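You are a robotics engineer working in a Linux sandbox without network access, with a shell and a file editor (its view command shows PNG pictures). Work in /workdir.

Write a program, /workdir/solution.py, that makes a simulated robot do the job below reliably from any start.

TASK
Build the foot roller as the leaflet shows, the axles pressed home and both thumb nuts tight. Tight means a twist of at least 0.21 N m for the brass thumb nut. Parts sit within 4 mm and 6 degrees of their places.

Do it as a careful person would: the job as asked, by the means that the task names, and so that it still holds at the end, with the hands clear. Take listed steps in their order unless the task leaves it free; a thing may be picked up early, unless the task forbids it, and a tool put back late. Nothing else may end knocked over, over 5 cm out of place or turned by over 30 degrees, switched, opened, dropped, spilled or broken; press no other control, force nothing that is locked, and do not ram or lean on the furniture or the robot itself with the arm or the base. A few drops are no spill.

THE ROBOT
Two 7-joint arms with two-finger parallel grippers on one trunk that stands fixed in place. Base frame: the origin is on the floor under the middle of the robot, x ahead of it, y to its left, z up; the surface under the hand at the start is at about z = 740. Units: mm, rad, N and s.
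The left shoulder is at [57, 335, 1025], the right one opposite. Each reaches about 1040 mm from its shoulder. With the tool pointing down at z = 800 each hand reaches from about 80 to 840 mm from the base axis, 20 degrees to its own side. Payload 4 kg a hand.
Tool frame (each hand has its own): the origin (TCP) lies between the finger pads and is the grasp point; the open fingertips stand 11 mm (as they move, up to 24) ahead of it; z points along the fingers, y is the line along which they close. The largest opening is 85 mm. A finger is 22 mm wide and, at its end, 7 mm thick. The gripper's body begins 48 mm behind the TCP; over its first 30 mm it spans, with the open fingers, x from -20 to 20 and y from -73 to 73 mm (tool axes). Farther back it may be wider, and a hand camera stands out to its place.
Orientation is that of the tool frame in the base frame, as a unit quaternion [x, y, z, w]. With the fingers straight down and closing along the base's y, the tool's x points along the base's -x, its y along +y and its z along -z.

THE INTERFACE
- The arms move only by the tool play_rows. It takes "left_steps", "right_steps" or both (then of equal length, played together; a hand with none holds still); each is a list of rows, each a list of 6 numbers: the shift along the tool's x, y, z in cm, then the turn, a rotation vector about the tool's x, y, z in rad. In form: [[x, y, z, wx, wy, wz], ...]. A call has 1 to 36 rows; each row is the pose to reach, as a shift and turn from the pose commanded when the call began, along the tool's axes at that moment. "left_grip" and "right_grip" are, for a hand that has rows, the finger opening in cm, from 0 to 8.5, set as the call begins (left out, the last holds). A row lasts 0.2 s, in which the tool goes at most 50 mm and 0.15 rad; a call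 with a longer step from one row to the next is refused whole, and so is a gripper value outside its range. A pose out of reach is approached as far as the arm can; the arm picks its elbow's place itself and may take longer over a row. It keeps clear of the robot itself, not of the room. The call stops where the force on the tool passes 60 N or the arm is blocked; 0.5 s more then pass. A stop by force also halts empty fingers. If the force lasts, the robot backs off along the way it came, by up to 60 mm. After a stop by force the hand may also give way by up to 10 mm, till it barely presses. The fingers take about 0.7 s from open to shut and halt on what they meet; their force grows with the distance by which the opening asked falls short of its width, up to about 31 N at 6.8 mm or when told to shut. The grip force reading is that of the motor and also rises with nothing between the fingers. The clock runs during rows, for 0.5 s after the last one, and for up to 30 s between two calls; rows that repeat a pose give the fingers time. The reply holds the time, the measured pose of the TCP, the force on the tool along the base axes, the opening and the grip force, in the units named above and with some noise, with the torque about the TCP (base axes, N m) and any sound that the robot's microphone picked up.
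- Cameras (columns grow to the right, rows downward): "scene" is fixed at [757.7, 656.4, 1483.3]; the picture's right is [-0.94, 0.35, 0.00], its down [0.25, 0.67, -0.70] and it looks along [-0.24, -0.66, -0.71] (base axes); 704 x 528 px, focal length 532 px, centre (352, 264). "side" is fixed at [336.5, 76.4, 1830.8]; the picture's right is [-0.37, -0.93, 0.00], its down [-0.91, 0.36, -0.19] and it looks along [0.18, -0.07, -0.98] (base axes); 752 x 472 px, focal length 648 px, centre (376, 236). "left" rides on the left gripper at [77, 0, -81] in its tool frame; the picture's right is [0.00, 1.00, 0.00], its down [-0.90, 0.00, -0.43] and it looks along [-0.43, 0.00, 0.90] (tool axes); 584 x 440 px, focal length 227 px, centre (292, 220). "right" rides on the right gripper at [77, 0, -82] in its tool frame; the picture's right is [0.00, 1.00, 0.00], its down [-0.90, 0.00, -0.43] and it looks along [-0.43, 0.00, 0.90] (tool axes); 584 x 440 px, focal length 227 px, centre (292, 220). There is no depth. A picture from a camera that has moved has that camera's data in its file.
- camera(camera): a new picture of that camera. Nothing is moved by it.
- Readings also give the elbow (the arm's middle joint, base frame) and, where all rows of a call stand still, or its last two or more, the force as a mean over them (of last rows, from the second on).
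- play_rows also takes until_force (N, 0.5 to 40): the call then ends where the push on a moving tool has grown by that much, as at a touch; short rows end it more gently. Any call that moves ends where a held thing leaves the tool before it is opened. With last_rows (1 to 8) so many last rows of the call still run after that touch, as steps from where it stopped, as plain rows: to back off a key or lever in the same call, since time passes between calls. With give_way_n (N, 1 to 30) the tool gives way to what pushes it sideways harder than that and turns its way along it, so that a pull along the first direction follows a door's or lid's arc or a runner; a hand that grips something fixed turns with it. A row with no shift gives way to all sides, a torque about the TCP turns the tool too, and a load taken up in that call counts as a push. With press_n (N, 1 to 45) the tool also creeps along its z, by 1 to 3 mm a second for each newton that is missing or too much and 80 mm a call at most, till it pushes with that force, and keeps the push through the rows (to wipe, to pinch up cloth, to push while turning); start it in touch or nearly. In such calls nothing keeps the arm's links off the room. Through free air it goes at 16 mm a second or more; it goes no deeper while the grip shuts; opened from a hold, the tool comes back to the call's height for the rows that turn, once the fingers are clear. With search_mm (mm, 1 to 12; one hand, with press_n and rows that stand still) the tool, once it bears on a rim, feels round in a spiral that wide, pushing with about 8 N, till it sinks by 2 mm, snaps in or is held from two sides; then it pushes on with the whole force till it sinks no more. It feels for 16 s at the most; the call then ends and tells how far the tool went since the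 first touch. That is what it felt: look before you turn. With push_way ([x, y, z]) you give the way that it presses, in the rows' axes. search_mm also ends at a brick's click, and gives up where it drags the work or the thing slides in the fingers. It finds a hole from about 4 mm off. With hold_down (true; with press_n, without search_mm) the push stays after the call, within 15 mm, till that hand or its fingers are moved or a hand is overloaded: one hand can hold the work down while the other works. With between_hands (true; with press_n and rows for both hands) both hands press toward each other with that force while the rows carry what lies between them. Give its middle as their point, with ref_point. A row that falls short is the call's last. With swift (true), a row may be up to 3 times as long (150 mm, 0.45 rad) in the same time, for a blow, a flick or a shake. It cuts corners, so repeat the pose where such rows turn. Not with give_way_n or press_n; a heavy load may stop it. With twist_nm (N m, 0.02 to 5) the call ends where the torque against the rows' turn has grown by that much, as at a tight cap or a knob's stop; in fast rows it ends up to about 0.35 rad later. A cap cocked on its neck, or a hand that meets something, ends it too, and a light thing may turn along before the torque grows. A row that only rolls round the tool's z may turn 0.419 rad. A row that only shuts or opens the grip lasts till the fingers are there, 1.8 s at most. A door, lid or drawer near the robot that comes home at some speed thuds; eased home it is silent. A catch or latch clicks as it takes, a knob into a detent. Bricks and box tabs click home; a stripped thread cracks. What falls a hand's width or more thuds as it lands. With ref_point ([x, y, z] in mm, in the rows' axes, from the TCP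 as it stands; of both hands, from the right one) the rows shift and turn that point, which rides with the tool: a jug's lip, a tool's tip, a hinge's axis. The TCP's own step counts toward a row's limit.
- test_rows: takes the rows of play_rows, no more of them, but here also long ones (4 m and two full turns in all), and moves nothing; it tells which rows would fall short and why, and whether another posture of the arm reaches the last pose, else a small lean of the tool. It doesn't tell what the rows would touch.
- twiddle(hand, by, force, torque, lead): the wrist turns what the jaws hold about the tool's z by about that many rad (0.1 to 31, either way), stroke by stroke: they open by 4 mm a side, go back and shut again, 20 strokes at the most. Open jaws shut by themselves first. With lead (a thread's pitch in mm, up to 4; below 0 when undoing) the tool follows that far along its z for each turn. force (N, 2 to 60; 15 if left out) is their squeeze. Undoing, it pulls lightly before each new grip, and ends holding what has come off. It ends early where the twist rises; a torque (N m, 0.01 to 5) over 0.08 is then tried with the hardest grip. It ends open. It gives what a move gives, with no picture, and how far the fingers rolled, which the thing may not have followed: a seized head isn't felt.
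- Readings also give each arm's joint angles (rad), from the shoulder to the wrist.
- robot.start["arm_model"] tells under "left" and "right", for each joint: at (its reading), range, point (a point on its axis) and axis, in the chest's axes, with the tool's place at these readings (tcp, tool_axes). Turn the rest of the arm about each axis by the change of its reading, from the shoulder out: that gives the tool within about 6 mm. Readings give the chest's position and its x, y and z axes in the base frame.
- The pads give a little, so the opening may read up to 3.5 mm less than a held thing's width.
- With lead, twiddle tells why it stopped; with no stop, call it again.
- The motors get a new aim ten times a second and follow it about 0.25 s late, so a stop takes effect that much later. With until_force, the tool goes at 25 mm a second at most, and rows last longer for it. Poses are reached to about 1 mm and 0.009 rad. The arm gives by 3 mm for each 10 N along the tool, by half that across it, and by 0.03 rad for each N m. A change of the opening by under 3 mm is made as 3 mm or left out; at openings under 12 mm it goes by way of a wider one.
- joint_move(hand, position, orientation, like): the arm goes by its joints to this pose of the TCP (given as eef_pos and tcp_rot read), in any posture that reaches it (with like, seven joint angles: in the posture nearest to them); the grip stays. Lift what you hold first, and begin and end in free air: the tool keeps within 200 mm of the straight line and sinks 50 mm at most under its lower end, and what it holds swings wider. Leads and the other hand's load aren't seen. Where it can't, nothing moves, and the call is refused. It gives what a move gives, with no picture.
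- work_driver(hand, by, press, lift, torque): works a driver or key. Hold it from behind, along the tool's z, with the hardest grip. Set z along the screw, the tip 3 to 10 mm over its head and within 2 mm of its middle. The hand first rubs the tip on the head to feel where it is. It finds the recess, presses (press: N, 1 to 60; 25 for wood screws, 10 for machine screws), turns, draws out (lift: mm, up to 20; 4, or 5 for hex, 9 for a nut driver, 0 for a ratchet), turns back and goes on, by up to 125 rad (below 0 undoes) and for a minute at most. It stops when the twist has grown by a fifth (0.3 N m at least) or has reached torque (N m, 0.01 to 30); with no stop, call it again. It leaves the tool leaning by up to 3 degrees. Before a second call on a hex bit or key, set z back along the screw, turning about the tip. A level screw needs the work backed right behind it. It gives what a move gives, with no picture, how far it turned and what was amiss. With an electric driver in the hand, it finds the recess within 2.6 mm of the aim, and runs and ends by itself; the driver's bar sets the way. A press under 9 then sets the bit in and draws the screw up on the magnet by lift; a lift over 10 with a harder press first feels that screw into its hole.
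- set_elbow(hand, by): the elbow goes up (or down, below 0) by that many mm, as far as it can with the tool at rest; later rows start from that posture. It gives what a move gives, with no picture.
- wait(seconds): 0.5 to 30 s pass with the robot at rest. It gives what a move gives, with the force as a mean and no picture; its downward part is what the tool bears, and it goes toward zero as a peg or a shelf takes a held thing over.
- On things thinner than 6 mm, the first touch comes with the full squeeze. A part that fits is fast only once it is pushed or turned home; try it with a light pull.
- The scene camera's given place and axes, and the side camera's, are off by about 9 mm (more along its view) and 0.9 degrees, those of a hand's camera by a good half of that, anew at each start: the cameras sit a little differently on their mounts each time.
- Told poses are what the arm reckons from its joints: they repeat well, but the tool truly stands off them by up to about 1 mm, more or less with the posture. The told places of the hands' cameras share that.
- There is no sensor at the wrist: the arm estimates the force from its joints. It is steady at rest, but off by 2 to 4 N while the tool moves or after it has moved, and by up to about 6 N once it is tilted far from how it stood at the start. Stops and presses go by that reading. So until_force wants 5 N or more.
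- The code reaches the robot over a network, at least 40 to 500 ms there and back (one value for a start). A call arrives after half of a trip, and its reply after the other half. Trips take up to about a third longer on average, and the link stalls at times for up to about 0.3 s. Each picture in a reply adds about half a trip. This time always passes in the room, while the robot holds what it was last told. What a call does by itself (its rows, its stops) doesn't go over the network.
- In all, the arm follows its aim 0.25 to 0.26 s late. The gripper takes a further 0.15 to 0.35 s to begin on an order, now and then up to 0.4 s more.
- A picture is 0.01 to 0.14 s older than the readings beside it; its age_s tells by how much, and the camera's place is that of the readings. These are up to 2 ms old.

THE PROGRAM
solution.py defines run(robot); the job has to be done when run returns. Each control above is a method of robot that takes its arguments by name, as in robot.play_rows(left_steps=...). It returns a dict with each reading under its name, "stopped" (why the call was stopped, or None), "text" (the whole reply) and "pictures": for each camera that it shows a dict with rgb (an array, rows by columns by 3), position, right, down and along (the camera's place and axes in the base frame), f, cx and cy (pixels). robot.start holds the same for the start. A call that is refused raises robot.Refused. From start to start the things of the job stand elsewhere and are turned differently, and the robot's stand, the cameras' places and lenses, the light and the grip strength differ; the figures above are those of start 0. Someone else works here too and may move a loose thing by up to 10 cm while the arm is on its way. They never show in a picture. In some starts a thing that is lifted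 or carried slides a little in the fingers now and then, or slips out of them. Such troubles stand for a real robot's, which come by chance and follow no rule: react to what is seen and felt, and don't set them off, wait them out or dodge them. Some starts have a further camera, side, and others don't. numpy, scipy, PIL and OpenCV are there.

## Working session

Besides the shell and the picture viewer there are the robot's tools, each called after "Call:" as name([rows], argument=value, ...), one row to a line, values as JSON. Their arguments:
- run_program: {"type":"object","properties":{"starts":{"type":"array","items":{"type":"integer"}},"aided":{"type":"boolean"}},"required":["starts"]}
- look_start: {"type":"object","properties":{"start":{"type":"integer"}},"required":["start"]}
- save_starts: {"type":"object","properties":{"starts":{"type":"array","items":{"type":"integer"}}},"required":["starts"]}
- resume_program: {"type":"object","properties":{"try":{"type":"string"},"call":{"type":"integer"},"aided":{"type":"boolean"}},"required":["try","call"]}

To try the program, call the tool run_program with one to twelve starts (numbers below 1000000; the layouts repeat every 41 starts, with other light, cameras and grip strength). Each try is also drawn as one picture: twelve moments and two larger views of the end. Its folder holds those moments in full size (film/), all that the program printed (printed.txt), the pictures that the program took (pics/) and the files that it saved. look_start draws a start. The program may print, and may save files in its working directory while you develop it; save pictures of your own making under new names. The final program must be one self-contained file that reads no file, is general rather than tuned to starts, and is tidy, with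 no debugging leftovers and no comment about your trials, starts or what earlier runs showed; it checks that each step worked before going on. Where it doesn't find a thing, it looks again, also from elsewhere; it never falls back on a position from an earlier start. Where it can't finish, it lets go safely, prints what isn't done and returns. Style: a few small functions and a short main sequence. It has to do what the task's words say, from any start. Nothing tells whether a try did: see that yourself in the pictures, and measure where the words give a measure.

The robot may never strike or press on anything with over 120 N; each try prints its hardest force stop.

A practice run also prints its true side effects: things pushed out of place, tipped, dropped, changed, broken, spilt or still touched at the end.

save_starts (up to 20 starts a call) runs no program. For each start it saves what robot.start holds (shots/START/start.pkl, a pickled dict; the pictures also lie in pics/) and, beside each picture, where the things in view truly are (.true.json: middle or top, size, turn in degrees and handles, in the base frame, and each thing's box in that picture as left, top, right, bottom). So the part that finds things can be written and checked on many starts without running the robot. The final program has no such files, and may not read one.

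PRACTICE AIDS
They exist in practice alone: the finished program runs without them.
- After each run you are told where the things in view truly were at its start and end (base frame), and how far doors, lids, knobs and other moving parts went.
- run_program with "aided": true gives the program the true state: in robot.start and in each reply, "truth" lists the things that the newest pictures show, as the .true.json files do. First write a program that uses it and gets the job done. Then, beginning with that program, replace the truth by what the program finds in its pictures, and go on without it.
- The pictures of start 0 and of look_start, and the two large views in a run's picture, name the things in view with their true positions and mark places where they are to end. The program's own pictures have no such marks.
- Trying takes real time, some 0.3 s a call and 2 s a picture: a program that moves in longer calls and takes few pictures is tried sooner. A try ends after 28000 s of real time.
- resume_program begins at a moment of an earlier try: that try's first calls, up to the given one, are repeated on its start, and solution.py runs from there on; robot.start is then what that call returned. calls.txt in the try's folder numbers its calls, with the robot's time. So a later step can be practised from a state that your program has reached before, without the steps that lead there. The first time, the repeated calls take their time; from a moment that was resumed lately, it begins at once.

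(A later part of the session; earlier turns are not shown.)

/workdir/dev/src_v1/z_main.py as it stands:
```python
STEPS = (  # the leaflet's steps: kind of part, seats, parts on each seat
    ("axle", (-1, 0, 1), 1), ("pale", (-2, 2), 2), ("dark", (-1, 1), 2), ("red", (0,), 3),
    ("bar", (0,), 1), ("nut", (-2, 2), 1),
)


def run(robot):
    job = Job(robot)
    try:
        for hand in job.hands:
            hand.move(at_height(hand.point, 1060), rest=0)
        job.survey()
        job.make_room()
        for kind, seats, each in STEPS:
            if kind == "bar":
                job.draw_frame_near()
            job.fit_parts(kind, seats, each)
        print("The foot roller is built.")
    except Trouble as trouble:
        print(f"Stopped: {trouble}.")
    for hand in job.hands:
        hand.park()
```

```bash
cd /workdir && cat src/h_job.py src/z_main.py
```

```text
# ---------------------------------------------------------------- getting about and looking

class Scout:
    """The two hands as they move over the table and look at it."""

    def __init__(self, robot):
        readings = dict(robot.start)
        self.hands, self.world = [Hand(robot, side, readings) for side in SHOULDER], World()
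        self.slack = []           # kinds and seats of parts that are in place but not yet fast

    def go(self, hand, pose, **options):
        """Straight up, over everything on the table, and straight down to the pose."""
        way = self.world.way(hand, pose)
        hand.rise(way[0, 2])
        hand.move(way[1:], **options)
        if way[-1, 2] > pose[2] + 0.5:
            hand.move(pose, **options)
        hand.raise_elbow()

    def park(self, hand):
        if not hand.parked:
            self.go(hand, hand.outward(210, 0.0, 1080, 0.0), rest=0)
            hand.parked = True

    def travel(self, hand, pose, **options):
        for other in self.hands:
            if other is not hand:
                self.park(other)
        self.go(hand, pose, **options)

    def look_from(self, hand, pose, **options):
        """A picture by the empty hand from this pose, or from as much higher as it has to be."""
        self.travel(hand, at_height(pose, self.world.passing_height(hand.body(), pose, False)), grip=85, **options)
        return hand.look()

    def overlook(self, hand, shift):
        """Four pictures of the hand's side of the table."""
        side = np.sign(SHOULDER[hand.side][1])
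        return [self.look_from(hand, hand.outward(radius - 100 * shift, side * (angle - 0.3 * shift), 1045, lean))
                for radius, angle, lean in ((330, 0.0, 0.12), (570, 0.0, 0.26), (600, -0.5, 0.26), (430, -0.66, 0.09))]

    def inspect(self, spot):
        """Three close pictures of a place."""
        hand = min(self.hands, key=lambda hand: flat(spot - SHOULDER[hand.side]))
        radius, angle = flat(spot - SHOULDER[hand.side]), bearing(hand.side, spot)
        inner, pictures = GRID[self.world.inside > 90], []
        for aside, back in ((-130, 20), (0, 160), (130, 20)):
            wish = hand.outward(np.clip(radius - back, 310, 700 - back), angle + aside / radius, 0, 0)[:3]
            point = inner[np.linalg.norm(inner - wish, axis=1).argmin()]
            pose = np.r_[at_height(point, max(950, spot[2] + 130)), bearing(hand.side, point), 0.3]
            pictures.append(self.look_from(hand, pose))
        return pictures

    def calibrate(self, hand, overview):
        """Finds how the camera truly sits on the hand, from turning it over the nearest board."""
        boards = [thing for thing in self.world.things if thing.kind in ("frame", "bar")]
        if not boards:
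            raise Trouble("no board is in sight")
        board = min(boards, key=lambda board: flat(board.at - SHOULDER[hand.side]) + 80 * (board.kind == "frame"))
        radius, angle = np.clip(flat(board.at - SHOULDER[hand.side]), 340, 620), bearing(hand.side, board.at)
        pictures = [self.look_from(hand, hand.outward(radius - back, angle, 945, lean) + [0, 0, 0, turn, 0], rest=2)
                    for turn, lean, back in ((-2.3, 0, 0), (0, 0, 0), (0, 0.4, 80), (2.3, 0, 0))]
        blockers = [piece for piece in self.world.pieces({"frame", "holder"}) if piece.is_round]
        for reaches in ((16, 10, 6, 3, 2, 2), (30, 22, 16, 10, 6, 3, 2, 2), (8, 8, 6, 4, 3, 2, 2)):
            hand.mount[:], trial = 0, replace(board)
            fit(trial, overview + pictures, blockers, reaches, hand.mount)
            matched, seen = fit(trial, pictures, blockers, [2])
            if matched > max(150, 0.8 * seen):
                return pictures
        hand.mount[:] = 0
        raise Trouble(f"the {hand.side} camera's pictures do not agree")

    def survey(self, shift):
        """Looks the whole table over, calibrating the cameras the first time."""
        world = self.world
        views = {hand: self.overlook(hand, shift) for hand in sorted(self.hands, key=lambda hand: hand.parked)}
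        pictures = sum(views.values(), [])
        world.things = [thing for thing in world.things if not (thing.kind in BORED or thing.is_fallen)]
        world.read_large_things(pictures)
        raw = [hand for hand in reversed(views) if not hand.mount.any()]
        for hand in raw:
            pictures += self.calibrate(hand, views[hand])
        if raw:
            world.read_large_things(pictures)
        world.read_small_things(pictures)
        for kind in filter(world.missing, STEPS):
            self.search(kind, pictures)

    def search(self, kind, pictures):
        """Looks for a missing part on its seat, then wherever its colour shows, then in a hole."""
        world = self.world

        def under_hand(place):
            return any(hand.left and hand.left.kind == kind and flat(hand.left.at - place.at) < 40 for hand in self.hands)

        for seat in world.open_seats(kind):
            place = world.seat(kind, seat)
            if kind != "axle" and under_hand(place):
                if cover(place, pictures + self.inspect(place.at), world.pieces()) > 0.55:
                    self.fill(kind, seat, kind != "nut")
        for rough in world.suspects(kind, pictures):
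            if world.missing(kind):
                close = self.inspect(rough.at)
                world.read_small_things(close, rough.at)
                if world.missing(kind) and (part := fit_stray(rough, close, world.pieces())):
                    world.things.append(part)
        for hand in self.hands:
            if kind == "axle" and world.missing(kind) and hand.left:
                holes = [socket.at for socket in world.pieces({"holder"}) if socket.kind == "socket"]
                holes += [world.seat(kind, seat).at for seat in world.open_seats(kind)]
                guess = Thing(kind, at_height(min(holes, key=lambda hole: flat(hole - hand.left.at)), AXLE_FOOT))
                if under_hand(guess) and all(flat(axle.at - guess.at) > 8 for axle in world.loose(kind)):
                    world.things.append(guess)
                    hand.left = None

    def fill(self, kind, seat, fast):
        self.world.fill(kind, seat)
        self.slack += [(kind, seat)] * (not fast)

    def sight(self, picture, part):
        """The loose part, exactly where this picture shows it."""
        world, found = self.world, True
        if part.is_fallen:
            known = world.others(part)
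            seen = fit_shape(part, evidence(part, [picture], known))[1]
            part.at, part.yaw, found = seen.at, seen.yaw, cover(seen, [picture], known) > 0.3
        elif part.kind in BORED:
            found = fit_bore(part, picture, around(9))
        elif part.kind == "bar":
            found = refit(part, [picture], world.others(part))
        elif part not in world.things:
            rods = [piece for piece in world.pieces() if piece.is_round]
            if not refit(world.one("holder"), [picture], rods):
                raise Trouble("the holder is not where it was")
        if not found:
            world.forget(part)
            world.read_small_things([picture], part.at)
            raise Moved(f"the {part.kind} is not where it was")
        return min(world.loose(part.kind), key=lambda other: flat(other.at - part.at))

    def sight_frame(self, pictures, held=()):
        if not self.world.read_frame(pictures, held):
            raise Trouble("the frame is not where it was")

    def sight_load(self, hand, picture, carried):
        """Measures where the part sits in the fingers: sideways while it still stands on the table, and
        how far it has slid down once it is carried. Tells whether it is fit to go onto its seat."""
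        part, expected = hand.held, hand.held
        if part.kind == "axle":
            return True
        if part.kind == "bar" and carried:
            matched, seen = fit(part, [picture], reaches=[2])
            return matched > 0.55 * seen and flat(part.at - expected.at) < 1.2
        shifts = np.arange(-18, 1, 0.4)[:, None] * UP if carried else around(6)
        if not (fit_bore(part, picture, shifts) if part.kind in BORED else refit(part, [picture], [])):
            return False
        hand.load = replace(hand.load, middle=hand.axes.T @ (part.middle - hand.point), yaw=part.yaw - hand.pose[3])
        return flat(part.at - expected.at) < 4


# ---------------------------------------------------------------- taking, leaving and fastening parts

class Fitter(Scout):
    """The two hands as they handle the parts."""

    trying = None                 # the stance in use
    unsure = True                 # whether the table has to be surveyed

    def pick(self, hand, part, hold, stance):
        """Comes down in two steps, looking again after each, and grips the part.
        Tells whether it is held as planned."""
        self.trying, heading = stance, stance.heading
        self.travel(hand, at_height(stance.pose, max(TRAVEL + 27, part.top + 35)), grip=hold.opening)
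        picture = hand.look()
        self.world.read_small_things([picture], part.at)
        part = self.sight(picture, part)
        if not self.world.stance(hand.side, part, hold, headings=[heading]):
            raise Moved(f"there is no room beside the {part.kind}")
        if part.top + 60 < hand.point[2]:
            hand.move(at_height(hold.pose(part, heading), part.top + 35))
            part = self.sight(hand.look(), part)
        else:
            hand.move(at_height(hold.pose(part, heading), hand.point[2]))
        goal = hold.pose(part, heading)
        if hand.feel(goal) and hand.point[2] > goal[2] + 3:
            raise Trouble(f"the fingers met something beside the {part.kind}")
        gripped = min(part.size[:2]) - 6 < hand.grip(0) < hold.width + 3
        self.world.forget(part)
        if not gripped:
            hand.left = part
            hand.grip(hold.opening)
            raise Trouble(f"the fingers did not shut on the {part.kind}")
        hand.load = replace(hold, middle=hand.axes.T @ (part.middle - hand.point) * [1, 0, 1])
        self.unsure |= bool(hold.yaw)
        return not part.is_fallen and self.sight_load(hand, hand.look(), carried=False)

    def put_down(self, hand, place, stance):
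        self.trying = stance
        self.travel(hand, hand.load.pose(place, stance.heading, CARRY), rest=0)
        if not hand.feel(hand.load.pose(place, stance.heading, TABLE + stance.fall + 12)):
            hand.feel(hand.load.pose(place, stance.heading, TABLE - 12), step=1.2, force=6)
        self.world.things.append(replace(place, at=at_height(hand.held.at, TABLE)))
        hand.let_go()

    def set_aside(self, hand, suits=lambda place: True):
        """Leaves the load on the first free spot that suits, upright if the hand can tip it so."""
        for hold in filter(None, (hand.load.stood_up(), hand.load)):
            for place in self.world.free_spots(replace(hand.held, size=hold.size)):
                stance = self.world.stance(hand.side, place, hold, 14 if hold.kind == "nut" and hold.lean > 0.8 else 0)
                if stance and suits(place):
                    hand.load = hold
                    return self.put_down(hand, place, stance)
        raise Trouble(f"there is no free spot for the {hand.load.kind}")

    def shove(self, parts):
        """Pushes one of the parts, which no hand can take where they are, into the open."""
        for part in parts:
            for shift, hand in itertools.product(self.world.shoves(part), self.hands):
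                if stance := self.world.pushing(hand.side, part, shift):
                    self.trying, self.unsure = stance, True
                    self.travel(hand, at_height(stance.pose, TRAVEL + 27), grip=0)
                    if not hand.feel(stance.pose):
                        hand.feel(stance.pose + np.r_[shift * (1 + 8 / flat(shift)), 0, 0], force=12)
                        hand.move(hand.pose - np.r_[shift * 5 / flat(shift), 0, 0])
                    self.world.forget(part)
                    return
        raise Trouble("no such part is within reach" if parts else "no such part is in sight")

    def lower_onto(self, hand, place, heading, rim, bottom, slack):
        """Lowers the load past the rim that it has to enter, feeling round for the way in where it rests.
        Tells whether it came within the slack of the bottom."""
        touched = hand.feel(hand.load.pose(place, heading, rim - 4), step=2)
        for _ in range(3):
            if touched and hand.held.at[2] < rim - 35:
                break
            if touched:
                hand.feel_round()
            here = replace(place, at=hand.held.at)
            touched = hand.feel(hand.load.pose(here, heading, bottom), step=5 if here.at[2] > bottom + 15 else 2)
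            if hand.held.at[2] < bottom + slack:
                return True
        return False

    def mount(self, hand, seat, stance):
        """Brings the load to its seat on the frame, leaves it there and looks whether it sits."""
        self.trying, world, kind, heading = stance, self.world, hand.load.kind, stance.heading
        rim = POST_TOP if abs(seat) == 2 or kind == "bar" else AXLE_FOOT + SIZE["axle"][2]
        rim = world.one("frame").top if kind == "axle" else rim
        self.travel(hand, hand.load.pose(world.seat(kind, seat), heading, rim + 20))
        picture = hand.look()
        if kind != "bar":
            self.sight_frame([picture], [hand.held])
        if not self.sight_load(hand, picture, carried=True):
            raise Trouble(f"the {kind} has shifted in the fingers")
        place, hand.heard = world.seat(kind, seat), ""
        hand.move(hand.load.pose(place, heading, rim + 18), rest=0)
        bottom = place.at[2] + (max(stance.fall, 2) if kind in ROLLERS else -3)
        entered = self.lower_onto(hand, place, heading, rim, bottom, 6 if kind in ("bar", "nut") else 11)
        if kind == "axle" and "snap" not in hand.heard:
            hand.feel(at_height(hand.pose, hand.point[2] - 14), step=1, force=40)
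        snapped = kind == "axle" and "snap" in hand.heard
        if kind in ROLLERS and not entered and abs(hand.held.at[2] - place.top) < 6:
            world.fill(kind, seat)
            raise Trouble(f"the {kind} rests on one that was not counted")
        if not (entered or snapped):
            raise Trouble(f"the {kind} does not go onto its seat")
        hand.let_go()
        if kind in BORED:
            hand.rise(TRAVEL + 50)
            if cover(place, [hand.look()], world.pieces()) < -0.3:
                raise Trouble(f"the {kind} does not show on its seat")
        self.fill(kind, seat, snapped or kind not in ("axle", "nut"))

    def approach(self, kind, seat, leans, opening):
        """Brings the hand that stands best over a part on the frame. Returns it with the pose at the part."""
        place = self.world.seat(kind, seat)
        ways = [(stance, hand, hold) for hand in self.hands for hold in (hold_of(place, lean) for lean in leans)
                if (stance := self.world.stance(hand.side, place, hold))]
        if not ways:
            raise Trouble(f"no hand reaches the {kind} on the frame")
        self.trying, hand, hold = min(ways, key=lambda way: way[0].cost)
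        self.travel(hand, at_height(self.trying.pose, TRAVEL + 40), grip=85)
        self.sight_frame([hand.look()])
        pose = hold.pose(self.world.seat(kind, seat), self.trying.heading)
        hand.move(at_height(pose, TRAVEL + 30), rest=4, grip=opening)
        return hand, pose

    def press_home(self, seat):
        """Presses an axle with the shut fingertips, till it snaps or bears 40 N at its right height."""
        hand, pose = self.approach("axle", seat, LEANS, 0)
        axle, hand.heard = self.world.seat("axle", seat), ""
        tip = tool_axes(*pose[3:]) @ [0, 0, fingertip(0)]
        pose[:3] = at_height(axle.at, axle.top + 3.3 * abs(np.tan(pose[4]))) - tip
        hand.move(at_height(pose, pose[2] + 14))
        bore = hand.feel(at_height(pose, pose[2] - 8), step=1, force=40)
        if "snap" not in hand.heard and not (bore and hand.point[2] < pose[2] + 1):
            raise Trouble("an axle does not go home")

    def tighten(self, seat):
        """Runs a nut down its stud till the twist rises."""
        hand, pose = self.approach("nut", seat, [0.0], SIZE["nut"][0] + 12)
        if hand.feel(pose):
            raise Trouble("the fingers met something beside the nut")
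        hand.heard = ""
        for _ in range(6):
            stopped = hand.call("twiddle", hand=hand.side, by=31, lead=1.0, torque=NUT_TORQUE)["stopped"]
            if stopped:
                break
        print('nut', stopped, pose[2] - hand.point[2], hand.heard)
        if "torque" not in str(stopped) or "crack" in hand.heard:
            raise Trouble(f"a nut does not get tight ({stopped})")


# ---------------------------------------------------------------- choosing what to do next

class Job(Fitter):
    """The steps of the job. Each does one thing toward its end and tells whether that is reached."""

    def seatings(self, kind, seats, leans=LEANS):
        """The best seat and stance there for each hand and lean that has one."""
        best = {}
        for seat, hand, lean in itertools.product(seats, self.hands, [0.0] if kind in ("bar", "nut") else leans):
            place = self.world.seat(kind, seat)
            place.at[2] -= 7.5 * (kind == "axle")
            stance = self.world.stance(hand.side, place, hold_of(place, lean), 72 if kind in ROLLERS else 0)
            if stance and ((hand, lean) not in best or stance.cost < best[hand, lean][1].cost):
                best[hand, lean] = seat, stance
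        return best

    def choose(self, parts, onward):
        """The hand, part, hold and stance by which one of the parts is easiest to bring on."""
        def later_cost(hand, part, hold):
            if part.is_fallen:
                in_the_way = self.world.one("frame").distance(part.points()).min() < 5
                return (6 if hold.stood_up() else 12) - 30 * in_the_way
            if (hand, hold.lean) in onward and not hold.along:
                return onward[hand, hold.lean][1].cost
            return 8 if part.kind == "axle" else 4

        options = [(later_cost(hand, part, hold) + 0.3 * hand.parked, hand, part, hold)
                   for part in parts for hold in holds(part) for hand in self.hands]
        least, best = np.inf, None
        for cost, hand, part, hold in sorted(options, key=lambda option: option[0] + option[3].cost):
            stance = self.world.stance(hand.side, part, hold) if cost + hold.cost < least else None
            if stance and cost + stance.cost < least:
                least, best = cost + stance.cost, (hand, part, hold, stance)
        return best

    def bring_on(self, kind, seats):
        """Takes a part to its seat, or else to a spot from which it is easier to bring on."""
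        onward = self.seatings(kind, seats)
        if not onward:
            raise Trouble(f"no hand has room at the {kind}'s seat")
        choice = self.choose(self.world.loose(kind), onward)
        if not choice:
            return self.shove(self.world.loose(kind))
        hand, part, hold, stance = choice
        seating = None if hold.along else onward.get((hand, hold.lean))
        if seating and kind == "bar":
            across = np.r_[70 * unit(seating[1].heading + np.pi / 2), 0, 0]
            over = at_height(seating[1].pose, TRAVEL + 27)
            self.sight_frame([self.look_from(hand, pose) for pose in (over + across, over, over - across)
                              if reaches(hand.side, pose)])

        def suits(place):
            return any(self.world.stance(other.side, place, way) for way in holds(place) for other in self.hands
                       if way.cost < 1.2 and (way.stood_up() if place.is_lying
                                              else not way.along and (other, way.lean) in onward))

        if self.pick(hand, part, hold, stance) and seating:
            self.mount(hand, *seating)
        else:
            self.set_aside(hand, suits)

    def fit_parts(self, kind):
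        """Fits the parts of one of the leaflet's steps, and then makes them fast, the farthest first."""
        if seats := self.world.open_seats(kind):
            self.bring_on(kind, seats)
        elif self.slack:
            job = max(self.slack, key=lambda job: flat(self.world.seat(*job).at))
            (self.tighten if job[0] == "nut" else self.press_home)(job[1])
            self.slack.remove(job)
        return not (self.world.open_seats(kind) or self.slack)

    def make_room(self, shift=0.0):
        """Moves the bar and the nuts if they would be hemmed in by the built frame, or by its shift."""
        frame = self.world.one("frame")

        def free(part):
            length, width = (260, 52) if part.is_round else (224, 36)
            built = Thing("frame", frame.place(shift / 2), frame.yaw, (length + abs(shift), width, 146))
            later = World(self.world.pieces({"leaflet", "holder"}) + [built], self.world.inside)
            return (built.distance(part.points()).min() > 35 * bool(shift)
                    and any(later.stance(hand.side, part, hold_of(part, lean)) for hand in self.hands
                            for lean in (LEANS if part.is_round else [0.0])))

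        hemmed = [part for part in self.world.loose("bar") + self.world.loose("nut") if not (part.is_fallen or free(part))]
        if choice := self.choose(hemmed, {}):
            self.pick(*choice)
            self.set_aside(choice[0], free)
        return not choice

    def draw_frame_near(self):
        """Pulls the frame along its length till upright hands reach both studs and its middle."""
        frame, home = self.world.one("frame"), self.world.one("frame").at
        for shift in sorted(np.arange(-240, 241, 20), key=abs):
            frame.at = home + shift * unit(frame.yaw)
            reached = all(self.seatings(kind, [seat]) for kind, seat in (("bar", 0), ("nut", -2), ("nut", 2)))
            frame.at = home
            if reached:
                break
        else:
            raise Trouble("the frame is out of reach")
        if shift and self.make_room(shift):
            self.pull_frame(shift + 12 * np.sign(shift))
        return not shift

    def pull_frame(self, shift):
        """Takes the frame by the top roller at its leading end."""
        frame = self.world.one("frame")
        spot = np.sign(shift) * 2 * PITCH, 0, frame.size[2] + SIZE["pale"][2]
        roller = Thing("pale", frame.place(*spot))
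        hold = hold_of(roller, 0.0)
        ways = [(stance, hand) for hand in self.hands if (stance := self.world.stance(hand.side, roller, hold))]
        if not ways:
            raise Trouble("no hand reaches the frame")
        self.trying, hand = min(ways, key=lambda way: way[0].cost)
        self.sight_frame([self.look_from(hand, at_height(self.trying.pose, TRAVEL + 27))], [roller])
        pose = hold.pose(Thing("pale", frame.place(*spot)), self.trying.heading)
        hand.move(at_height(pose, TRAVEL + 27), rest=3, grip=hold.opening)
        if hand.feel(pose) or hand.grip(0) < hold.width - 6:
            hand.let_go()
            raise Trouble("the fingers did not get hold of the frame")
        hand.feel(pose + np.r_[shift * unit(frame.yaw), 0, 0], force=25)
        frame.at = at_height(frame.at + hand.point - pose[:3], TABLE)
        hand.let_go()
        self.unsure = True

    def persist(self, step, *arguments):
        """Repeats a step till its end is reached. After a trouble the hands are emptied and look again."""
        troubles = 0
        for _ in range(30):
            try:
                self.trying = None
                for hand in self.hands:
                    if hand.load:
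                        self.set_aside(hand)
                if self.unsure:
                    self.survey(troubles % 3 / 2)
                    self.unsure = False
                if step(*arguments):
                    return
            except (Trouble, self.hands[0].robot.Refused) as trouble:
                print(f"Trouble: {trouble}.")
                self.world.shunned += [self.trying.pose] if self.trying else []
                self.unsure |= not isinstance(trouble, Moved) or any(map(self.world.missing, STEPS))
                troubles += 1
                if troubles > 9:
                    break
        raise Trouble("too many attempts")

    def withdraw(self):
        """Lowers whatever is still held till it rests, lets go and takes the hands away."""
        for hand in self.hands:
            try:
                if hand.load:
                    hand.feel(at_height(hand.pose, hand.point[2] + TABLE - hand.held.at[2]))
                    hand.let_go()
                self.park(hand)
            except (Trouble, hand.robot.Refused) as trouble:
                print(f"Trouble: {trouble}.")

    def undone(self):
        return ([f"{kind} on seat {seat} is missing" for kind in STEPS for seat in self.world.open_seats(kind)]
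                + [f"{kind} on seat {seat} is not fast" for kind, seat in self.slack])


def run(robot):
    job = Job(robot)
    try:
        for hand in job.hands:
            hand.rise(1050)
        job.persist(job.make_room)
        for kind in STEPS:
            if kind == "bar":
                job.persist(job.draw_frame_near)
            job.persist(job.fit_parts, kind)
        print("The foot roller is built.")
    except Trouble as trouble:
        print(f"Stopped after {trouble}. Not done: {'; '.join(job.undone())}.")
    job.withdraw()
```

```bash
cd /workdir && cat dev/mk.sh dev/hooks.py dev/inject.py dev/ed.py dev/off.py dev/pv.py dev/lg.py dev/nl.py dev/tr.py dev/m2.sh; ls runs | tail -30
```

```text
#!/bin/bash
# mk.sh [main file]  -> solution.py with dev hooks
cat /workdir/src/*.py "$@" /workdir/dev/hooks.py > /workdir/solution.py && python3 -m py_compile /workdir/solution.py && echo ok

# ======== development hooks (not part of the final program)
import pickle as _pickle, time as _time
_REC=[]; _look=Hand.look; _call=Hand.call; _N=[0]
def _look2(self):
    p=_look(self); s=self.readings['pictures'][self.side]
    import inspect
    _REC.append(dict(shot={k:v for k,v in s.items() if k!='rgb'},side=self.side,mount=self.mount.copy(),tcp=p.tcp,axes=p.axes,opening=p.opening,call=_N[0],
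        tag='/'.join(f.function for f in inspect.stack(0)[1:5]),truth=self.readings.get('truth'),clock=self.readings['clock']))
    p.index=len(_REC)-1
    return p
_LOG=[]
def _call2(self,control,**a):
    import inspect
    r=_call(self,control,**a); _N[0]+=1
    if control!='camera':
        s=self.side; ex={k:v for k,v in r.items() if not (k.startswith('stopped in') or k.startswith(('left_','right_','chest','left joints','right joints')) or k in('text','pictures','truth','clock')) and v}
        _LOG.append(f"{_N[0]} t{r.get('clock')} {s[0]} {'/'.join(f.function for f in inspect.stack(0)[1:8] if f.function not in('play','call','move','run','_run','<module>','glide','persist','fit_parts','bring_on','_run_code'))} { {k:v for k,v in a.items() if 'steps' not in k and k!='hand'} } p{r.get(s+'_eef_pos')} h{self.pose[3]:.3f} l{self.pose[4]:.3f} F{r.get(s+'_contact_force')} T{r.get(s+'_wrist_torque')} o{r.get(s+'_opening')} g{r.get(s+'_finger_force')} {ex}")
    else: _LOG.append(f"{_N[0]} look #{len(_REC)}")
    return r
Hand.look=_look2; Hand.call=_call2
import builtins as _b
def print(*a):
    _LOG[-1]+='  ## '+' '.join(map(str,a)); _b.print(f'[{_N[0]}]',*a)
_run=run
def run(robot):
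    try: _run(robot)
    finally:
        _pickle.dump(_REC,open('rec.pkl','wb')); open('log.txt','w').write('\n'.join(_LOG))

# ======== practice only: lets go of some parts on the way, to exercise the recovery
ODDS=dict(axle=.5,pale=.25,dark=.25,red=.3,bar=.5,nut=.5); CHECK_NUT=True
_st={}; _play=Hand.play
def _play2(self,rows,grip=None,**o):
    import inspect
    if 'rng' not in _st:
        _st['rng']=np.random.default_rng(int(np.asarray(self.robot.start['pictures']['scene']['rgb']).sum()))
        _st['at']={k:(_st['rng'].integers(len(STEPS[k][0])*STEPS[k][1]) if _st['rng'].random()<v else -1) for k,v in ODDS.items()}
    fs=[f.function for f in inspect.stack(0)[1:8]]
    if self.load and fs[:5]==['glide','move','go','travel','mount'] and flat(self.axes@np.array(rows[-1][:3]))>5:
        k=self.load.kind; _st['at'][k]-=1
        if _st['at'][k]==-1:
            n=_st['rng'].integers(1,len(rows)-1); w=self.opening
            _play(self,rows[:n]); print('PRACTICE DROP',k,self.held.at.round())
            step=np.array(rows[1])-rows[0]; step[2]=min(step[2],0); step[3:]=0
            load,left=self.load,self.held; self.load=None
            _play(self,[step*.02,step*.1,step*.4,step*.7],grip=w+8); self.left=left
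            raise Trouble(f"the {k} slipped out of the {self.side} hand")
    return _play(self,rows,grip,**o)
Hand.play=_play2
_tighten=Job.tighten
def _tighten2(self,seat):
    _tighten(self,seat)
    if CHECK_NUT and len(self.slack)==1:
        hand=[h for h in self.hands if not h.parked][0]
        r=hand.call("twiddle",hand=hand.side,by=-.6,lead=-1.0,torque=.22); print('UNDO',r['stopped'],r.get('fingers rolled'),r.get('strokes'))
Job.tighten=_tighten2
def sub(f,a,b):
    import glob
    f=glob.glob(f'/workdir/src/{f}_*.py')[0] if len(f)==1 else f
    s=open(f).read(); assert s.count(a)==1,(f,a,s.count(a)); open(f,'w').write(s.replace(a,b))
"""offline helpers: load the sources and a run's pictures"""
import sys,glob,pickle,json,os,re
sys.path.insert(0,'/workdir/dev')
exec(''.join(open(f).read() for f in sorted(glob.glob('/workdir/src/*.py'))),globals())
from lay import things as truth_of
np.set_printoptions(precision=2,suppress=True,linewidth=200)
def load(run,live=False):
    run=glob.glob(f'/workdir/runs/{run}')[0]
    rec=pickle.load(open(run+'/rec.pkl','rb'))
    files=[f for f in sorted(glob.glob(run+'/pics/*.png'),key=lambda f:int(os.path.basename(f).split('_')[0])) if not os.path.basename(f).startswith('000') and ('left' in f or 'right' in f)]
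    files=files[len(files)-len(rec):]
    mounts={'left':np.zeros(6),'right':np.zeros(6)}; out=[]
    for i,(r,f) in enumerate(zip(rec,files)):
        shot=dict(r['shot'],rgb=cv2.imread(f)[:,:,::-1])
        p=Picture(shot,mounts[r['side']],r['tcp'],r['axes'],r['opening']); p.side=r['side']; p.tag=r['tag']; p.truth=r['truth']; p.index=i; p.rec=r; out.append(p)
        if live: mounts[r['side']][:]=r['mount']
    return out,mounts
def bgr(p): return np.ascontiguousarray(p.rgb[:,:,::-1].astype(np.uint8))
def sheet(ims,cols,name='v.jpg'):
    ims=list(ims)
    while len(ims)%cols: ims.append(np.zeros_like(ims[0]))
    cv2.imwrite('/workdir/dev/'+name,np.vstack([np.hstack(ims[i:i+cols]) for i in range(0,len(ims),cols)]),[1,90])
COL={'table':(120,60,0),'grey':(130,130,130),'paper':(255,255,255),'wood':(90,180,255),'red':(0,0,255),'dark':(140,0,140),'brass':(0,255,0)}
def classes(p):
    o=np.zeros(p.rgb.shape,np.uint8)
    for k,c in COL.items(): o[p.mask(k)>0]=c
    o[p.open_view<.5]//=3
    return o
def calibrated(s):
    """survey pictures of run 007 with calibrated mounts (cached)"""
    P,m=load(f'007_start{s}'); f=f'/workdir/dev/cal{s}.pkl'
    if not os.path.exists(f):
        B=find_boards(P[:4]+P[10:14],['frame','bar'])
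        for side,o in (('left',0),('right',10)):
            b=min(B,key=lambda b:flat(b.at-SHOULDER[side])); c=Thing(b.kind,b.at,b.yaw)
            fit_board(c,P[o:o+10],m[side],reaches=(16,10,6,3,2,2))
        pickle.dump(m,open(f,'wb'))
        P,m=load(f'007_start{s}')
    for k,v in pickle.load(open(f,'rb')).items(): m[k][:]=v
    return P
def ray(p,px):
    og,ax=p.camera(); d=ax@np.r_[(np.array(px,float)-p.middle)/p.focal,1]; return og,d/np.linalg.norm(d)
def meet(*rays):
    A=sum(np.eye(3)-np.outer(d,d) for o,d in rays); return np.linalg.solve(A,sum((np.eye(3)-np.outer(d,d))@o for o,d in rays))
def draw(im,p,t,col=(0,255,0),k=1):
    h=cv2.convexHull(((p.project(t.corners())+.5)*k-.5).astype(np.float32)*16).astype(np.int32); cv2.polylines(im,[h],True,col,1,cv2.LINE_AA,4)
def crop(p,at,things=(),half=45,k=3,mask=None,gain=1.6):
    im=np.clip(bgr(p)*gain,0,255).astype(np.uint8)
    if mask: im[p.mask(mask)>0]=im[p.mask(mask)>0]//2+np.array([120,0,120],np.uint8)
    im=cv2.resize(im,None,fx=k,fy=k,interpolation=cv2.INTER_CUBIC)
    for t,c in zip(things,((0,255,0),(0,0,255),(255,255,0),(0,255,255))):
        if t: draw(im,p,t,c,k)
    return cv2.getRectSubPix(im,(2*half*k,2*half*k),tuple(map(float,p.project(at)*k)))
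NAME={'foot roller frame':'frame','wooden side bar':'bar','pale ribbed roller':'pale','dark knobbed roller':'dark','red fluted roller':'red','brass thumb nut':'nut','steel axle':'axle'}
def groups(P):
    G=[];i=0
    while i<len(P):
        tag=P[i].tag.split('/')
        n=8 if tag[1]=='overlook' else 3 if tag[1]=='inspect' else 1
        if n>1: G.append(P[i:i+n])
        i+=n
    return G
def true_things(g):
    out=[]
    for t in {(t['name'],*np.round(np.array(t['centre'])/6)):t for p in g for t in p.truth}.values():
        k=NAME[t['name']]; c=t['centre']
        th=Thing(k,[*c[:2],TABLE if k=='frame' else c[2]-SIZE[k][2]/2],np.radians(t['yaw']))
        if k=='frame': th.parts=[Thing('post',[s*PITCH,0,0]) for s in(-2,2)]
        if t['tilt']>45: th.size=on_side(k); th.at[2]=c[2]-th.size[2]/2
        th.raw=t
        if all(o.kind!=k or np.linalg.norm(o.at-th.at)>8 for o in out): out.append(th)
    return out
"""pv.py RUN x,y,z half idx... : crops round a point"""
import sys; sys.path.insert(0,'/workdir/dev')
from off import *
ims=[]
for spec in sys.argv[2:]:
    run,at,half,idx=spec.split(':'); P,m=load(run,True); at=np.array(eval(at),float); half=int(half)
    for i in eval(idx+','):
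        im=cv2.resize(crop(P[i],at,half=half,gain=1.5),(300,300)); cv2.putText(im,f'{run[-2:]}#{i}',(2,14),0,.5,(0,255,255)); ims.append(im)
sheet(ims,int(sys.argv[1]))
import sys,re,glob
def short(l):
    l=re.sub(r", 'stopped in row[^:]*: \"[^\"]*\"","",l); l=re.sub(r"the commanded pose now[^\"']*('s line, as far along as the tool got)?","",l)
    l=l.replace('_play2/','').replace('np.float64','').replace('go/travel/','g/').replace('the force on the tool changed by as much as was asked','FORCE').replace('/fit_parts','').replace('/advance','').replace('glide/','').replace(' {}','').replace('/_run_code','')
    return re.sub(r" T\[[^\]]*\]","",l)[:int(sys.argv[4]) if len(sys.argv)>4 else 230]
L=open(glob.glob(f'/workdir/runs/{sys.argv[1]}')[0]+'/log.txt').read().split('\n')
for l in L[int(sys.argv[2])-1:int(sys.argv[3])]: print(short(l))
import sys,re,glob
L=open(glob.glob(f'/workdir/runs/{sys.argv[1]}')[0]+'/log.txt').read().split('\n')
for l in L[int(sys.argv[2]):int(sys.argv[3])]:
    if 'rise' in l or 'go/' in l or ('look' in l and '##' not in l): continue
    l=re.sub(r"\{'by[^}]*\}|\{\}|\{'press[^}]*\}| l-?0\.\d+|, 'stopped in row.*?\"\}|the commanded pose now[^\"']*|np.float64|'|the force on the tool changed by as much as was asked| t\d+\.\d|## nut.*",'',l); print(l[:210])
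"""tr.py RUN kind : where things of a kind truly were, whenever that changed"""
import sys,pickle,glob
rec=pickle.load(open(glob.glob(f'/workdir/runs/{sys.argv[1]}')[0]+'/rec.pkl','rb')); seen=[]
lo=int(sys.argv[3]) if len(sys.argv)>3 else 0
for i,r in enumerate(rec):
    for t in r['truth'] or []:
        if sys.argv[2] in t['name']:
            key=[*t['centre'],t['tilt'],t['yaw'] if t['size'][0]>100 or t['tilt'] else 0]
            if not any(max(abs(a-b) for a,b in zip(key,k))<=2 for k in seen):
                seen.append(key)
                if r['call']>=lo: print(f"#{i} c{r['call']} {r['tag'].split('/')[0]}",*[int(k) for k in key],end=' | ')
print()
export OMP_NUM_THREADS=1; cd /workdir; (timeout 570 python3 dev/mock.py --short "$@" 0 1 2 6 9 11 > /tmp/a.txt 2>&1 &  timeout 570 python3 dev/mock.py --short "$@" 15 16 22 28 34 36 > /tmp/b.txt 2>&1; wait); cat /tmp/a.txt /tmp/b.txt | sed -e 's/FELL //g; s/~-0.45//g; s/Stopped after too many attempts.*seat -\?[0-9] is[^,]*//; s/Trouble: //g'
012_start1
012_start11
012_start15
012_start16
012_start2
012_start22
012_start28
012_start34
012_start36
012_start6
012_start9
013_start0
013_start1
013_start6
014_start0
014_start1
014_start6
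015_start10
015_start11
015_start12
015_start13
015_start2
015_start3
015_start4
015_start5
015_start6
015_start7
015_start8
015_start9
016_start6
```

```bash
cd /workdir && cat dev/mock.py; cat dev/e9.py; cat dev/t19.py; ls; ls shots | head -50
```

```text
"""kinematic mock: checks the planner over the true layouts.  mock.py [-d PROB] [-s SEED] starts"""
import sys; sys.path.insert(0,'/workdir/dev')
from off import *
import off, time, io, contextlib, argparse
KIND={'foot roller frame':'frame','wooden side bar':'bar','pale ribbed roller':'pale','dark knobbed roller':'dark','red fluted roller':'red','brass thumb nut':'nut'}
class Refused(Exception): pass
class Robot:
    Refused=Refused
    def __init__(s):
        s.p={'left':np.array([415.,196,1085]),'right':np.array([415.,-200,1085])}
        s.R={k:tool_axes(np.pi,0) for k in s.p}; s.h={'left':-np.pi,'right':np.pi}; s.o={k:85. for k in s.p}; s.t=0; s.n=0; s.job=None; s.log=[]; s.drop=False; s.fallen=[]
        s.start=s.reply()
    def reply(s,**k):
        r=dict(stopped=None,clock=s.t); r.update(k)
        for d in s.p:
            r[d+'_eef_pos']=s.p[d].copy(); r[d+'_tcp_rot']=Rotation.from_matrix(s.R[d]).as_quat(); r[d+'_opening']=s.o[d]
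            r[d+'_joint angles']=[0]*6+[(s.h[d]-bearing(d,s.p[d]))*(-1 if d=='left' else 1)]; r[d+'_elbow']=SHOULDER[d]+UP*400
        return r
    def play_rows(s,**k):
        d='left' if 'left_steps' in k else 'right'; rows=np.array(k[d+'_steps']); assert len(rows)<=36,len(rows)
        p0,R0=s.p[d].copy(),s.R[d].copy(); s.n+=1; s.t+=1.0
        hand=[h for h in s.job.hands if h.side==d][0]
        if d+'_grip' in k:
            g=k[d+'_grip']*10; assert 0<=g<=85
            s.o[d]=g if g else s.width
        body=hand.body() if hand.load else gripper_points(round(s.o[d])); pieces=s.job.world.pieces()
        cut=s.rng.integers(len(rows)) if s.drop and hand.load and len(rows)>4 and 'until_force' not in k else -1
        for i,r in enumerate(rows):
            p=p0+R0@r[:3]*10; R=R0@Rotation.from_rotvec(r[3:]).as_matrix()
            step=np.linalg.norm(p-s.p[d]); assert step<=50,step
            assert Rotation.from_matrix(s.R[d].T@R).magnitude()<=0.15
            if flat(p-s.p[d])>4 and 'until_force' not in k:
                pts=(p+s.p[d])/2+body@R.T
                for q in pieces:
                    if q.distance(p)<330 and lifts(pts,[q],[3])[0]>0: s.log.append(f'HIT{d[0]}-{q.kind}{p.round()}')
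            s.h[d]+=wrap(np.arctan2(R[0,1],-R[1,1])-s.h[d]); s.p[d],s.R[d]=p,R; s.t+=max(.2,step/25*('until_force' in k))
            w=p-WRIST_TO_TCP*R[:,2]
            if np.linalg.norm(w-SHOULDER[d])>UPPER_ARM+FOREARM-3: s.log.append(f'far{d[0]}{p.round()}')
            if abs(s.h[d]-bearing(d,w))>2.95 and s.n>8: s.log.append(f'roll{d[0]}{s.h[d]-bearing(d,w):.2f}')
            if i==cut:
                s.drop=False; s.o[d]=0.; kind=hand.load.kind; w=s.job.world
                for _ in range(999):
                    t=Thing(kind,at_height(p,TABLE)+np.r_[s.rng.normal(0,45,2),0],s.rng.uniform(0,6.3),on_side(kind) if kind not in('bar','nut') else None)
                    if kind=='bar': t.yaw=hand.held.yaw+s.rng.normal(0,.2)
                    if w.inside[cell_of(t.at)]>25 and all(q.distance(t.points()).min()>0 for q in pieces+s.fallen): break
                s.fallen.append(t); return s.reply(stopped='the held thing left the tool')
        if k.get('until_force')==6: s.p[d][2]+=12
        return s.reply(heard='snap' if k.get('until_force')==40 else None)
    def camera(s,camera): s.t+=.6; return s.reply()
    def twiddle(s,**k): s.t+=150; return s.reply(stopped='the twist at the wrist rose to the torque asked for')
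    def set_elbow(s,**k): return s.reply()
def world_of(w,n):
    if os.path.exists(f'/workdir/dev/world{n}.pkl'):
        w.inside,T=pickle.load(open(f'/workdir/dev/world{n}.pkl','rb'))
        w.things=[Thing(k,at,yaw,size,parts=[Thing(a,b,size=c) for a,b,c in parts]) for k,at,yaw,size,parts in T]; return
    T=truth_of(n); w.things=[]
    for t in T:
        at=np.r_[t['centre'][:2],TABLE]; k=KIND.get(t['name'])
        if k: w.things.append(Thing(k,at,np.radians(t['yaw']) if k in('frame','bar') else 0))
    ax=np.array([t['centre'] for t in T if 'axle' in t['name']]); c=ax.mean(0); d=max(ax-c,key=flat)
    w.things.append(Thing('holder',at_height(c,TABLE),np.arctan2(d[1],d[0]),parts=[Thing(kind,[seat*SOCKET_PITCH,0,up]) for seat in(-1,0,1) for kind,up in(('socket',0),('axle',6))]))
    w.one('frame').parts=[Thing('post',[s*PITCH,0,0]) for s in(-2,2)]
    pts=np.concatenate([t.corners() for t in w.things]); top=np.zeros(GRID.shape[:2],np.uint8)
    cv2.fillConvexPoly(top,cv2.convexHull(np.array([cell_of(p)[::-1] for p in pts],np.int32)),1); top=cv2.dilate(top,np.ones((60,70),np.uint8))
    w.inside=CELL*(cv2.distanceTransform(top,cv2.DIST_L2,5)-cv2.distanceTransform(1-top,cv2.DIST_L2,5))
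    while len(w.loose('nut'))<2: w.things.append(next(w.free_spots(Thing('nut',[500,-250,TABLE]))))
def trial(n,prob,seed):
    rb=Robot(); rb.rng=np.random.default_rng(n+1000*seed); ev=[]
    class J(Job):
        def __init__(s,r): super().__init__(r); rb.job=s
        def survey(s,*a):
            for h in s.hands: s.overlook(h,0)
            if s.world.inside is None: world_of(s.world,n); s.world.read_small_things=lambda *a,**k:None
            for t in rb.fallen: s.inspect(t.at); s.world.things.append(t); ev.append('FELL')
            rb.fallen=[]
        def sight(s,p,part): return part
        def sight_frame(s,*a): rb.width=35
        def sight_load(s,*a,**k): return True
        def pick(s,h,part,hold,st):
            rb.width=hold.width; ev.append(f'{h.side[0]}{part.kind[0]}'+'_'*part.is_lying+(f'~{hold.lean}' if hold.lean else '')+('E' if hold.yaw>1.5 else 'X')*bool(hold.yaw)+(f'?{st.cost-2*hold.lean**2:.1f}' if st.cost-2*hold.lean**2>1.2 else ''))
            r=super().pick(h,part,hold,st); rb.drop=rb.rng.random()<prob and not part.is_lying; return r
        def put_down(s,h,place,st): ev.append('UP' if st.pose[4]>.8 else 'DOWN'); super().put_down(h,place,st)
        def mount(s,h,seat,st): ev[-1]+=(f'v{st.fall:.0f}' if st.fall else '')+(f'!{st.cost:.1f}' if st.cost>1 else ''); super().mount(h,seat,st)
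        def shove(s,parts):
            w=s.world; old=w.pushing; got=[]
            def pushing(side,part,shift):
                r=old(side,part,shift)
                if r: got.append(replace(part,at=part.at+shift)); ev.append(f'SHOVE{part.kind[0]}{flat(shift):.0f}')
                return r
            w.pushing=pushing; rb.width=0.
            try: super().shove(parts)
            finally: del w.pushing
            rb.fallen+=got
        def pull_frame(s,d): ev.append(f'DRAG{d:.0f}'); super().pull_frame(d)
    G=run.__globals__; old=G['Job'],G['cover']; G['Job']=J; G['cover']=lambda *a:1; look=Hand.look; Hand.look=lambda s:s.call('camera',camera=s.side) and None
    t0=time.time(); out=io.StringIO()
    try:
        with contextlib.redirect_stdout(out): run(rb)
    finally: G['Job'],G['cover']=old; Hand.look=look
    lines=[l for l in out.getvalue().split('\n') if l and not l.startswith('nut') and 'slipped' not in l and 'built' not in l]
    for t in rb.job.world.things:
        if t.kind in STEPS and t.is_lying or t.kind=='bar':
            q=sorted(rb.job.world.others(t),key=lambda q:q.distance(t.points()).min())[:2]
            lines.append(f"{t.kind}{t.at[:2].round()}y{wrap(t.yaw,np.pi):.1f} "+' '.join(f'{a.kind}{a.distance(t.points()).min():.0f}' for a in q))
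    if A.short: ev=[e for e in ev if e[0] not in 'lr' or '_' in e or '?' in e or '!' in e]
    print(n,f'cpu{time.time()-t0:.0f} sim{rb.t:.0f} n{rb.n}',' '.join(ev),[l[:70] for l in dict.fromkeys(lines)] or '',rb.log[:2] or '',flush=True)
    return rb
if __name__=='__main__':
    ap=argparse.ArgumentParser(); ap.add_argument('-d',type=float,default=0); ap.add_argument('-s',type=int,default=0); ap.add_argument('--short',action='store_true'); ap.add_argument('n',type=int,nargs='*'); A=ap.parse_args()
    for n in A.n or range(40): trial(n,A.d,A.s)

def run(robot):
    job=Job(robot); h=job.hands[0]
    cmd=[h.point,h.axes]; play=h.play
    def p2(rows,grip=None,**o):
        r=play(rows,grip,**o); row=np.array(rows[-1],float)
        cmd[0]=cmd[0]+cmd[1]@row[:3]*10; cmd[1]=cmd[1]@Rotation.from_rotvec(row[3:]).as_matrix(); return r
    h.play=p2
    def show(tag,goal):
        print(tag,'cmd',(h.point-cmd[0]).round(1),'goal',(h.point-goal[:3]).round(1),(1000*Rotation.from_matrix(h.axes@tool_axes(*goal[3:]).T).as_rotvec()).round())
    for base in ([500,250,940,-.1,0],[580,100,940,-.4,0],[520,-50,940,.8,0]):
        g=np.array(base,float); h.glide(g,44,1); show('go',g)
        for tag,d,step,rest,o in (('dn',[0,0,-15],44,1,{}),('again',[0,0,0],44,1,{}),('again',[0,0,0],44,1,{}),('again',[0,0,0],44,1,{}),('feel',[0,0,-8],2,1,dict(until_force=8)),('feel',[0,0,-5],2,1,dict(until_force=8))):
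            g[:3]+=d; h.glide(g,step,rest,**o); show(tag,g)
        for d in ([0,0,-3],[0,0,-3],[.5,0,0],[.5,0,0],[-.5,0,0],[-.5,0,0],[0,0,0]):
            g[:3]+=d; h.play([[*(cmd[1].T@d/10),0,0,0]]*2); show(f'raw{d}',g)
import re,glob,sys,numpy as np
def pf(l):
    return [np.array(eval(re.search(k+r'(\[[^\]]*\])',l).group(1))) for k in(' p',' F')]+[float(re.search(r' o([\d.]+)',l).group(1))]
for f in sorted(glob.glob(f'/workdir/runs/{sys.argv[1]}*/log.txt')):
    L=open(f).read().replace('_play2/','').split('\n'); out=[]
    for i,l in enumerate(L):
        if re.match(r'\d+ t\S+ . mount ',l):
            p0,F0,o=pf(l); seq=[]
            for m in L[i+1:i+9]:
                if 'let_go' in m or 'mount' not in m: break
                p,F,_=pf(m); seq.append(f"{'R' if 'feel_round' in m else ''}{p[2]-p0[2]+18:.1f}/{F[2]-F0[2]:.0f}{'s' if 'snap' in m else ''}")
            p,F,_=pf(L[i+1]); k='A' if o<15 else 'N' if o<30 else 'R' if o<40 else 'B'
            if k in 'NB' or p[2]-p0[2]+18>-2 or len(seq)>3 or F[2]-F0[2]>4: out.append(k+' '+','.join(seq))
    print(f.split('/')[-2][9:],' | '.join(out))
__pycache__
dev
pics
runs
shots
solution.py
src
start0
0
1
10
11
12
13
14
15
16
17
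18
19
2
20
21
22
23
24
25
26
27
28
29
3
30
31
32
33
34
35
36
37
38
39
4
5
6
7
8
9
```

```bash
cd /workdir && grep -h "tighten" runs/015_start3/log.txt | grep -v "approach" | cut -c1-520; echo; grep -h "tighten" runs/015_start7/log.txt | grep -v "approach" | cut -c1-420; python3 dev/t19.py 01
```

```text
442 t822.2 l _play2/feel/tighten/_tighten2 {'until_force': 8} p[583.6, 125.2, 914.7] h0.148 l0.002 F[-0.9, 1.6, 0.6] T[-0.09, 0.0, -0.02] o39.6 g0.0 {}
443 t887.8 l tighten/_tighten2 {'by': 31, 'lead': 1.0, 'torque': 0.3} p[584.3, 124.7, 913.1] h-3.690 l-0.012 F[0.5, -0.5, 1.7] T[0.03, 0.22, -0.04] o41.6 g0.0 {'fingers rolled': 16.406, 'strokes': 6}
444 t948.3 l tighten/_tighten2 {'by': 31, 'lead': 1.0, 'torque': 0.3} p[583.9, 124.8, 912.1] h-3.699 l-0.013 F[-0.3, -0.8, 2.3] T[0.21, -0.02, -0.22] o41.6 g0.1 {'fingers rolled': 12.566, 'strokes': 5}
445 t1023.7 l tighten/_tighten2 {'by': 31, 'lead': 1.0, 'torque': 0.3} p[584.7, 124.4, 911.1] h-0.366 l0.013 F[-0.9, -0.4, 0.5] T[0.01, 0.01, -0.23] o41.9 g0.0 {'stopped': 'the twist at the wrist rose to the torque asked for', 'fingers rolled': 10.14, 'strokes': 7}  ## nut the twist at the wrist rose to the torque asked for 3.6061725035291374 
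474 t1075.7 l _play2/feel/tighten/_tighten2 {'until_force': 8} p[485.4, -34.2, 914.7] h-0.715 l-0.001 F[-0.7, -1.0, 0.5] T[0.05, -0.12, -0.14] o39.2 g0.0 {}
475 t1139.5 l tighten/_tighten2 {'by': 31, 'lead': 1.0, 'torque': 0.3} p[482.9, -34.3, 913.5] h-4.030 l-0.009 F[-0.2, -0.5, -0.4] T[0.11, 0.04, -0.18] o40.9 g0.1 {'fingers rolled': 15.882, 'strokes': 6}
476 t1199.2 l tighten/_tighten2 {'by': 31, 'lead': 1.0, 'torque': 0.3} p[483.6, -34.2, 913.1] h-4.033 l-0.011 F[-0.4, 0.6, 1.3] T[0.14, 0.05, -0.19] o40.9 g0.1 {'fingers rolled': 12.566, 'strokes': 5}
477 t1254.4 l tighten/_tighten2 {'by': 31, 'lead': 1.0, 'torque': 0.3} p[485.0, -34.0, 911.8] h-2.885 l0.010 F[0.0, 1.2, -0.5] T[-0.11, 0.19, -0.22] o40.9 g0.0 {'stopped': 'the twist at the wrist rose to the torque asked for', 'fingers rolled': 8.744, 'strokes': 5}  ## nut the twist at the wrist rose to the torque asked for 2.9061725035292056 
478 t1261.8 l _tighten2 {'by': -0.6, 'lead': -1.0, 'torque': 0.22} p[484.8, -34.1, 911.8] h-2.284 l0.019 F[0.8, 0.9, -0.6] T[-0.11, 0.11, -0.06] o41.9 g0.1 {'fingers rolled': -0.593, 'strokes': 1}  ## UNDO None -0.593 1  ## The foot roller is built.

511 t916.7 l _play2/feel/tighten/_tighten2 {'until_force': 8} p[564.3, 95.2, 914.1] h-0.446 l0.004 F[0.2, 0.3, -1.4] T[-0.17, 0.19, 0.24] o39.0 g0.1 {}
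512 t980.9 l tighten/_tighten2 {'by': 31, 'lead': 1.0, 'torque': 0.3} p[563.3, 94.6, 912.7] h-3.759 l-0.011 F[0.8, 0.3, -3.1] T[-0.14, 0.16, 0.05] o40.6 g0.0 {'fingers rolled': 15.882, 'strokes': 6}
513 t1054.1 l tighten/_tighten2 {'by': 31, 'lead': 1.0, 'torque': 0.3} p[564.0, 95.2, 910.8] h-3.768 l-0.014 F[-1.4, 0.3, -2.6] T[-0.16, -0.16, 0.07] o40.6 g0.0 {'fingers rolled': 15.708, 'strokes': 6}
514 t1097.1 l tighten/_tighten2 {'by': 31, 'lead': 1.0, 'torque': 0.3} p[564.3, 95.5, 910.5] h-3.188 l-0.004 F[-0.8, 0.1, -2.4] T[-0.02, 0.04, 0.19] o40.6 g0.0 {'stopped': 'the twist at the wrist rose to the torque asked for', 'fingers rolled': 5.986, 'strokes': 4}  ## nut the twist at the wrist rose to the torque asked for 4.20617250352916 
519 t1107.5 l _play2/feel/tighten/_tighten2 {'until_force': 8} p[547.3, -91.0, 914.8] h-0.713 l-0.002 F[-0.7, 0.9, -1.7] T[-0.15, -0.06, 0.21] o39.0 g0.0 {}
520 t1171.0 l tighten/_tighten2 {'by': 31, 'lead': 1.0, 'torque': 0.3} p[546.9, -91.1, 913.1] h-3.682 l-0.010 F[-0.2, 0.6, -2.6] T[-0.21, 0.19, 0.12] o41.6 g0.0 {'fingers rolled': 15.533, 'strokes': 6}
521 t1230.7 l tighten/_tighten2 {'by': 31, 'lead': 1.0, 'torque': 0.3} p[546.6, -89.8, 912.1] h-3.682 l-0.007 F[1.0, 0.3, -2.3] T[-0.24, 0.24, 0.25] o41.3 g0.0 {'fingers rolled': 12.566, 'strokes': 5}
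522 t1296.4 l tighten/_tighten2 {'by': 31, 'lead': 1.0, 'torque': 0.3} p[547.0, -90.8, 911.1] h-1.251 l0.010 F[-0.6, 0.4, -3.4] T[-0.17, 0.04, 0.12] o40.6 g0.0 {'stopped': 'the twist at the wrist rose to the torque asked for', 'fingers rolled': 9.652, 'strokes': 6}  ## nut the twist at the wrist rose to the torque asked for 3.6061725035291374 
523 t1308.7 l _tighten2 {'by': -0.6, 'lead': -1.0, 'torque': 0.22} p[547.0, -90.6, 911.0] h-1.215 l0.008 F[0.4, 0.6, -2.0] T[-0.3, 0.12, 0.05] o40.6 g0.0 {'stopped': 'the twist at the wrist rose to the torque asked for', 'fingers rolled': -0.035, 'strokes': 2}  ## UNDO the twist at the wrist rose to the torque asked for -0.035 2  ## The foot roller is built.
0 
0 
0 
1 
11 
15 
16 
2 
22 
28 
34 
36 
6 
9 
0 
1 
6 
0 R -3.6/-1,-82.9/-1,R-83.9/4,-84.9/-3,R-87.7/7,-88.1/-1 | R -5.5/1,-84.0/0,R-84.4/10,-84.4/3,R-84.9/7,-84.9/-1 | R -4.0/2,-82.9/2,R-83.5/8,-83.6/2,R-84.3/9,-84.2/2 | R -3.1/-0,-83.3/2,R-84.1/8,-84.1/3,R-84.6/9,-84.6/3 | R -4.6/2,-84.1/2,R-85.2/8,-97.7/-1 | B -3.6/-0,-27.6/6 | N -0.7/4,-1.1/-0,R-6.0/-0,-6.0/4 | N 1.4/3,R-4.9/2,-5.0/7
1 R -3.9/4,-48.6/-0 | B -5.0/0,-28.3/4 | N -0.6/4,-7.7/2 | N -0.2/5,-6.2/1
6 
10 
11 R -1.7/2,-47.2/-1
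12 R -2.3/1,-28.8/1,R-102.9/7,-103.0/5 | R -0.7/7,-7.0/-1,R-88.0/-1,-82.1/-3 | B -3.9/0,-28.0/4 | N -0.4/6,-7.5/2 | N -1.5/7,-6.7/3
13 B -4.5/1,-28.5/6 | N -0.5/5,-0.6/2,R-7.2/6,-7.2/11 | N -4.6/1,-7.0/4
2 R -1.9/2,-2.4/2,R-82.2/0,-82.2/0 | R -1.9/2,-3.9/0,R-52.1/2,-46.1/0
3 B -2.6/0,-26.9/5 | N -0.4/0,R-7.3/1,-7.3/4 | N -6.5/-3,-6.4/2
4 
5 
6 B -4.4/0,-28.0/6 | N -1.2/7,-6.8/12 | N -1.0/5,-6.8/2
7 B -3.2/0,-27.6/6 | N -6.4/-0,-6.4/4 | N -3.6/-1,-6.4/1
8 
9 
6 
```

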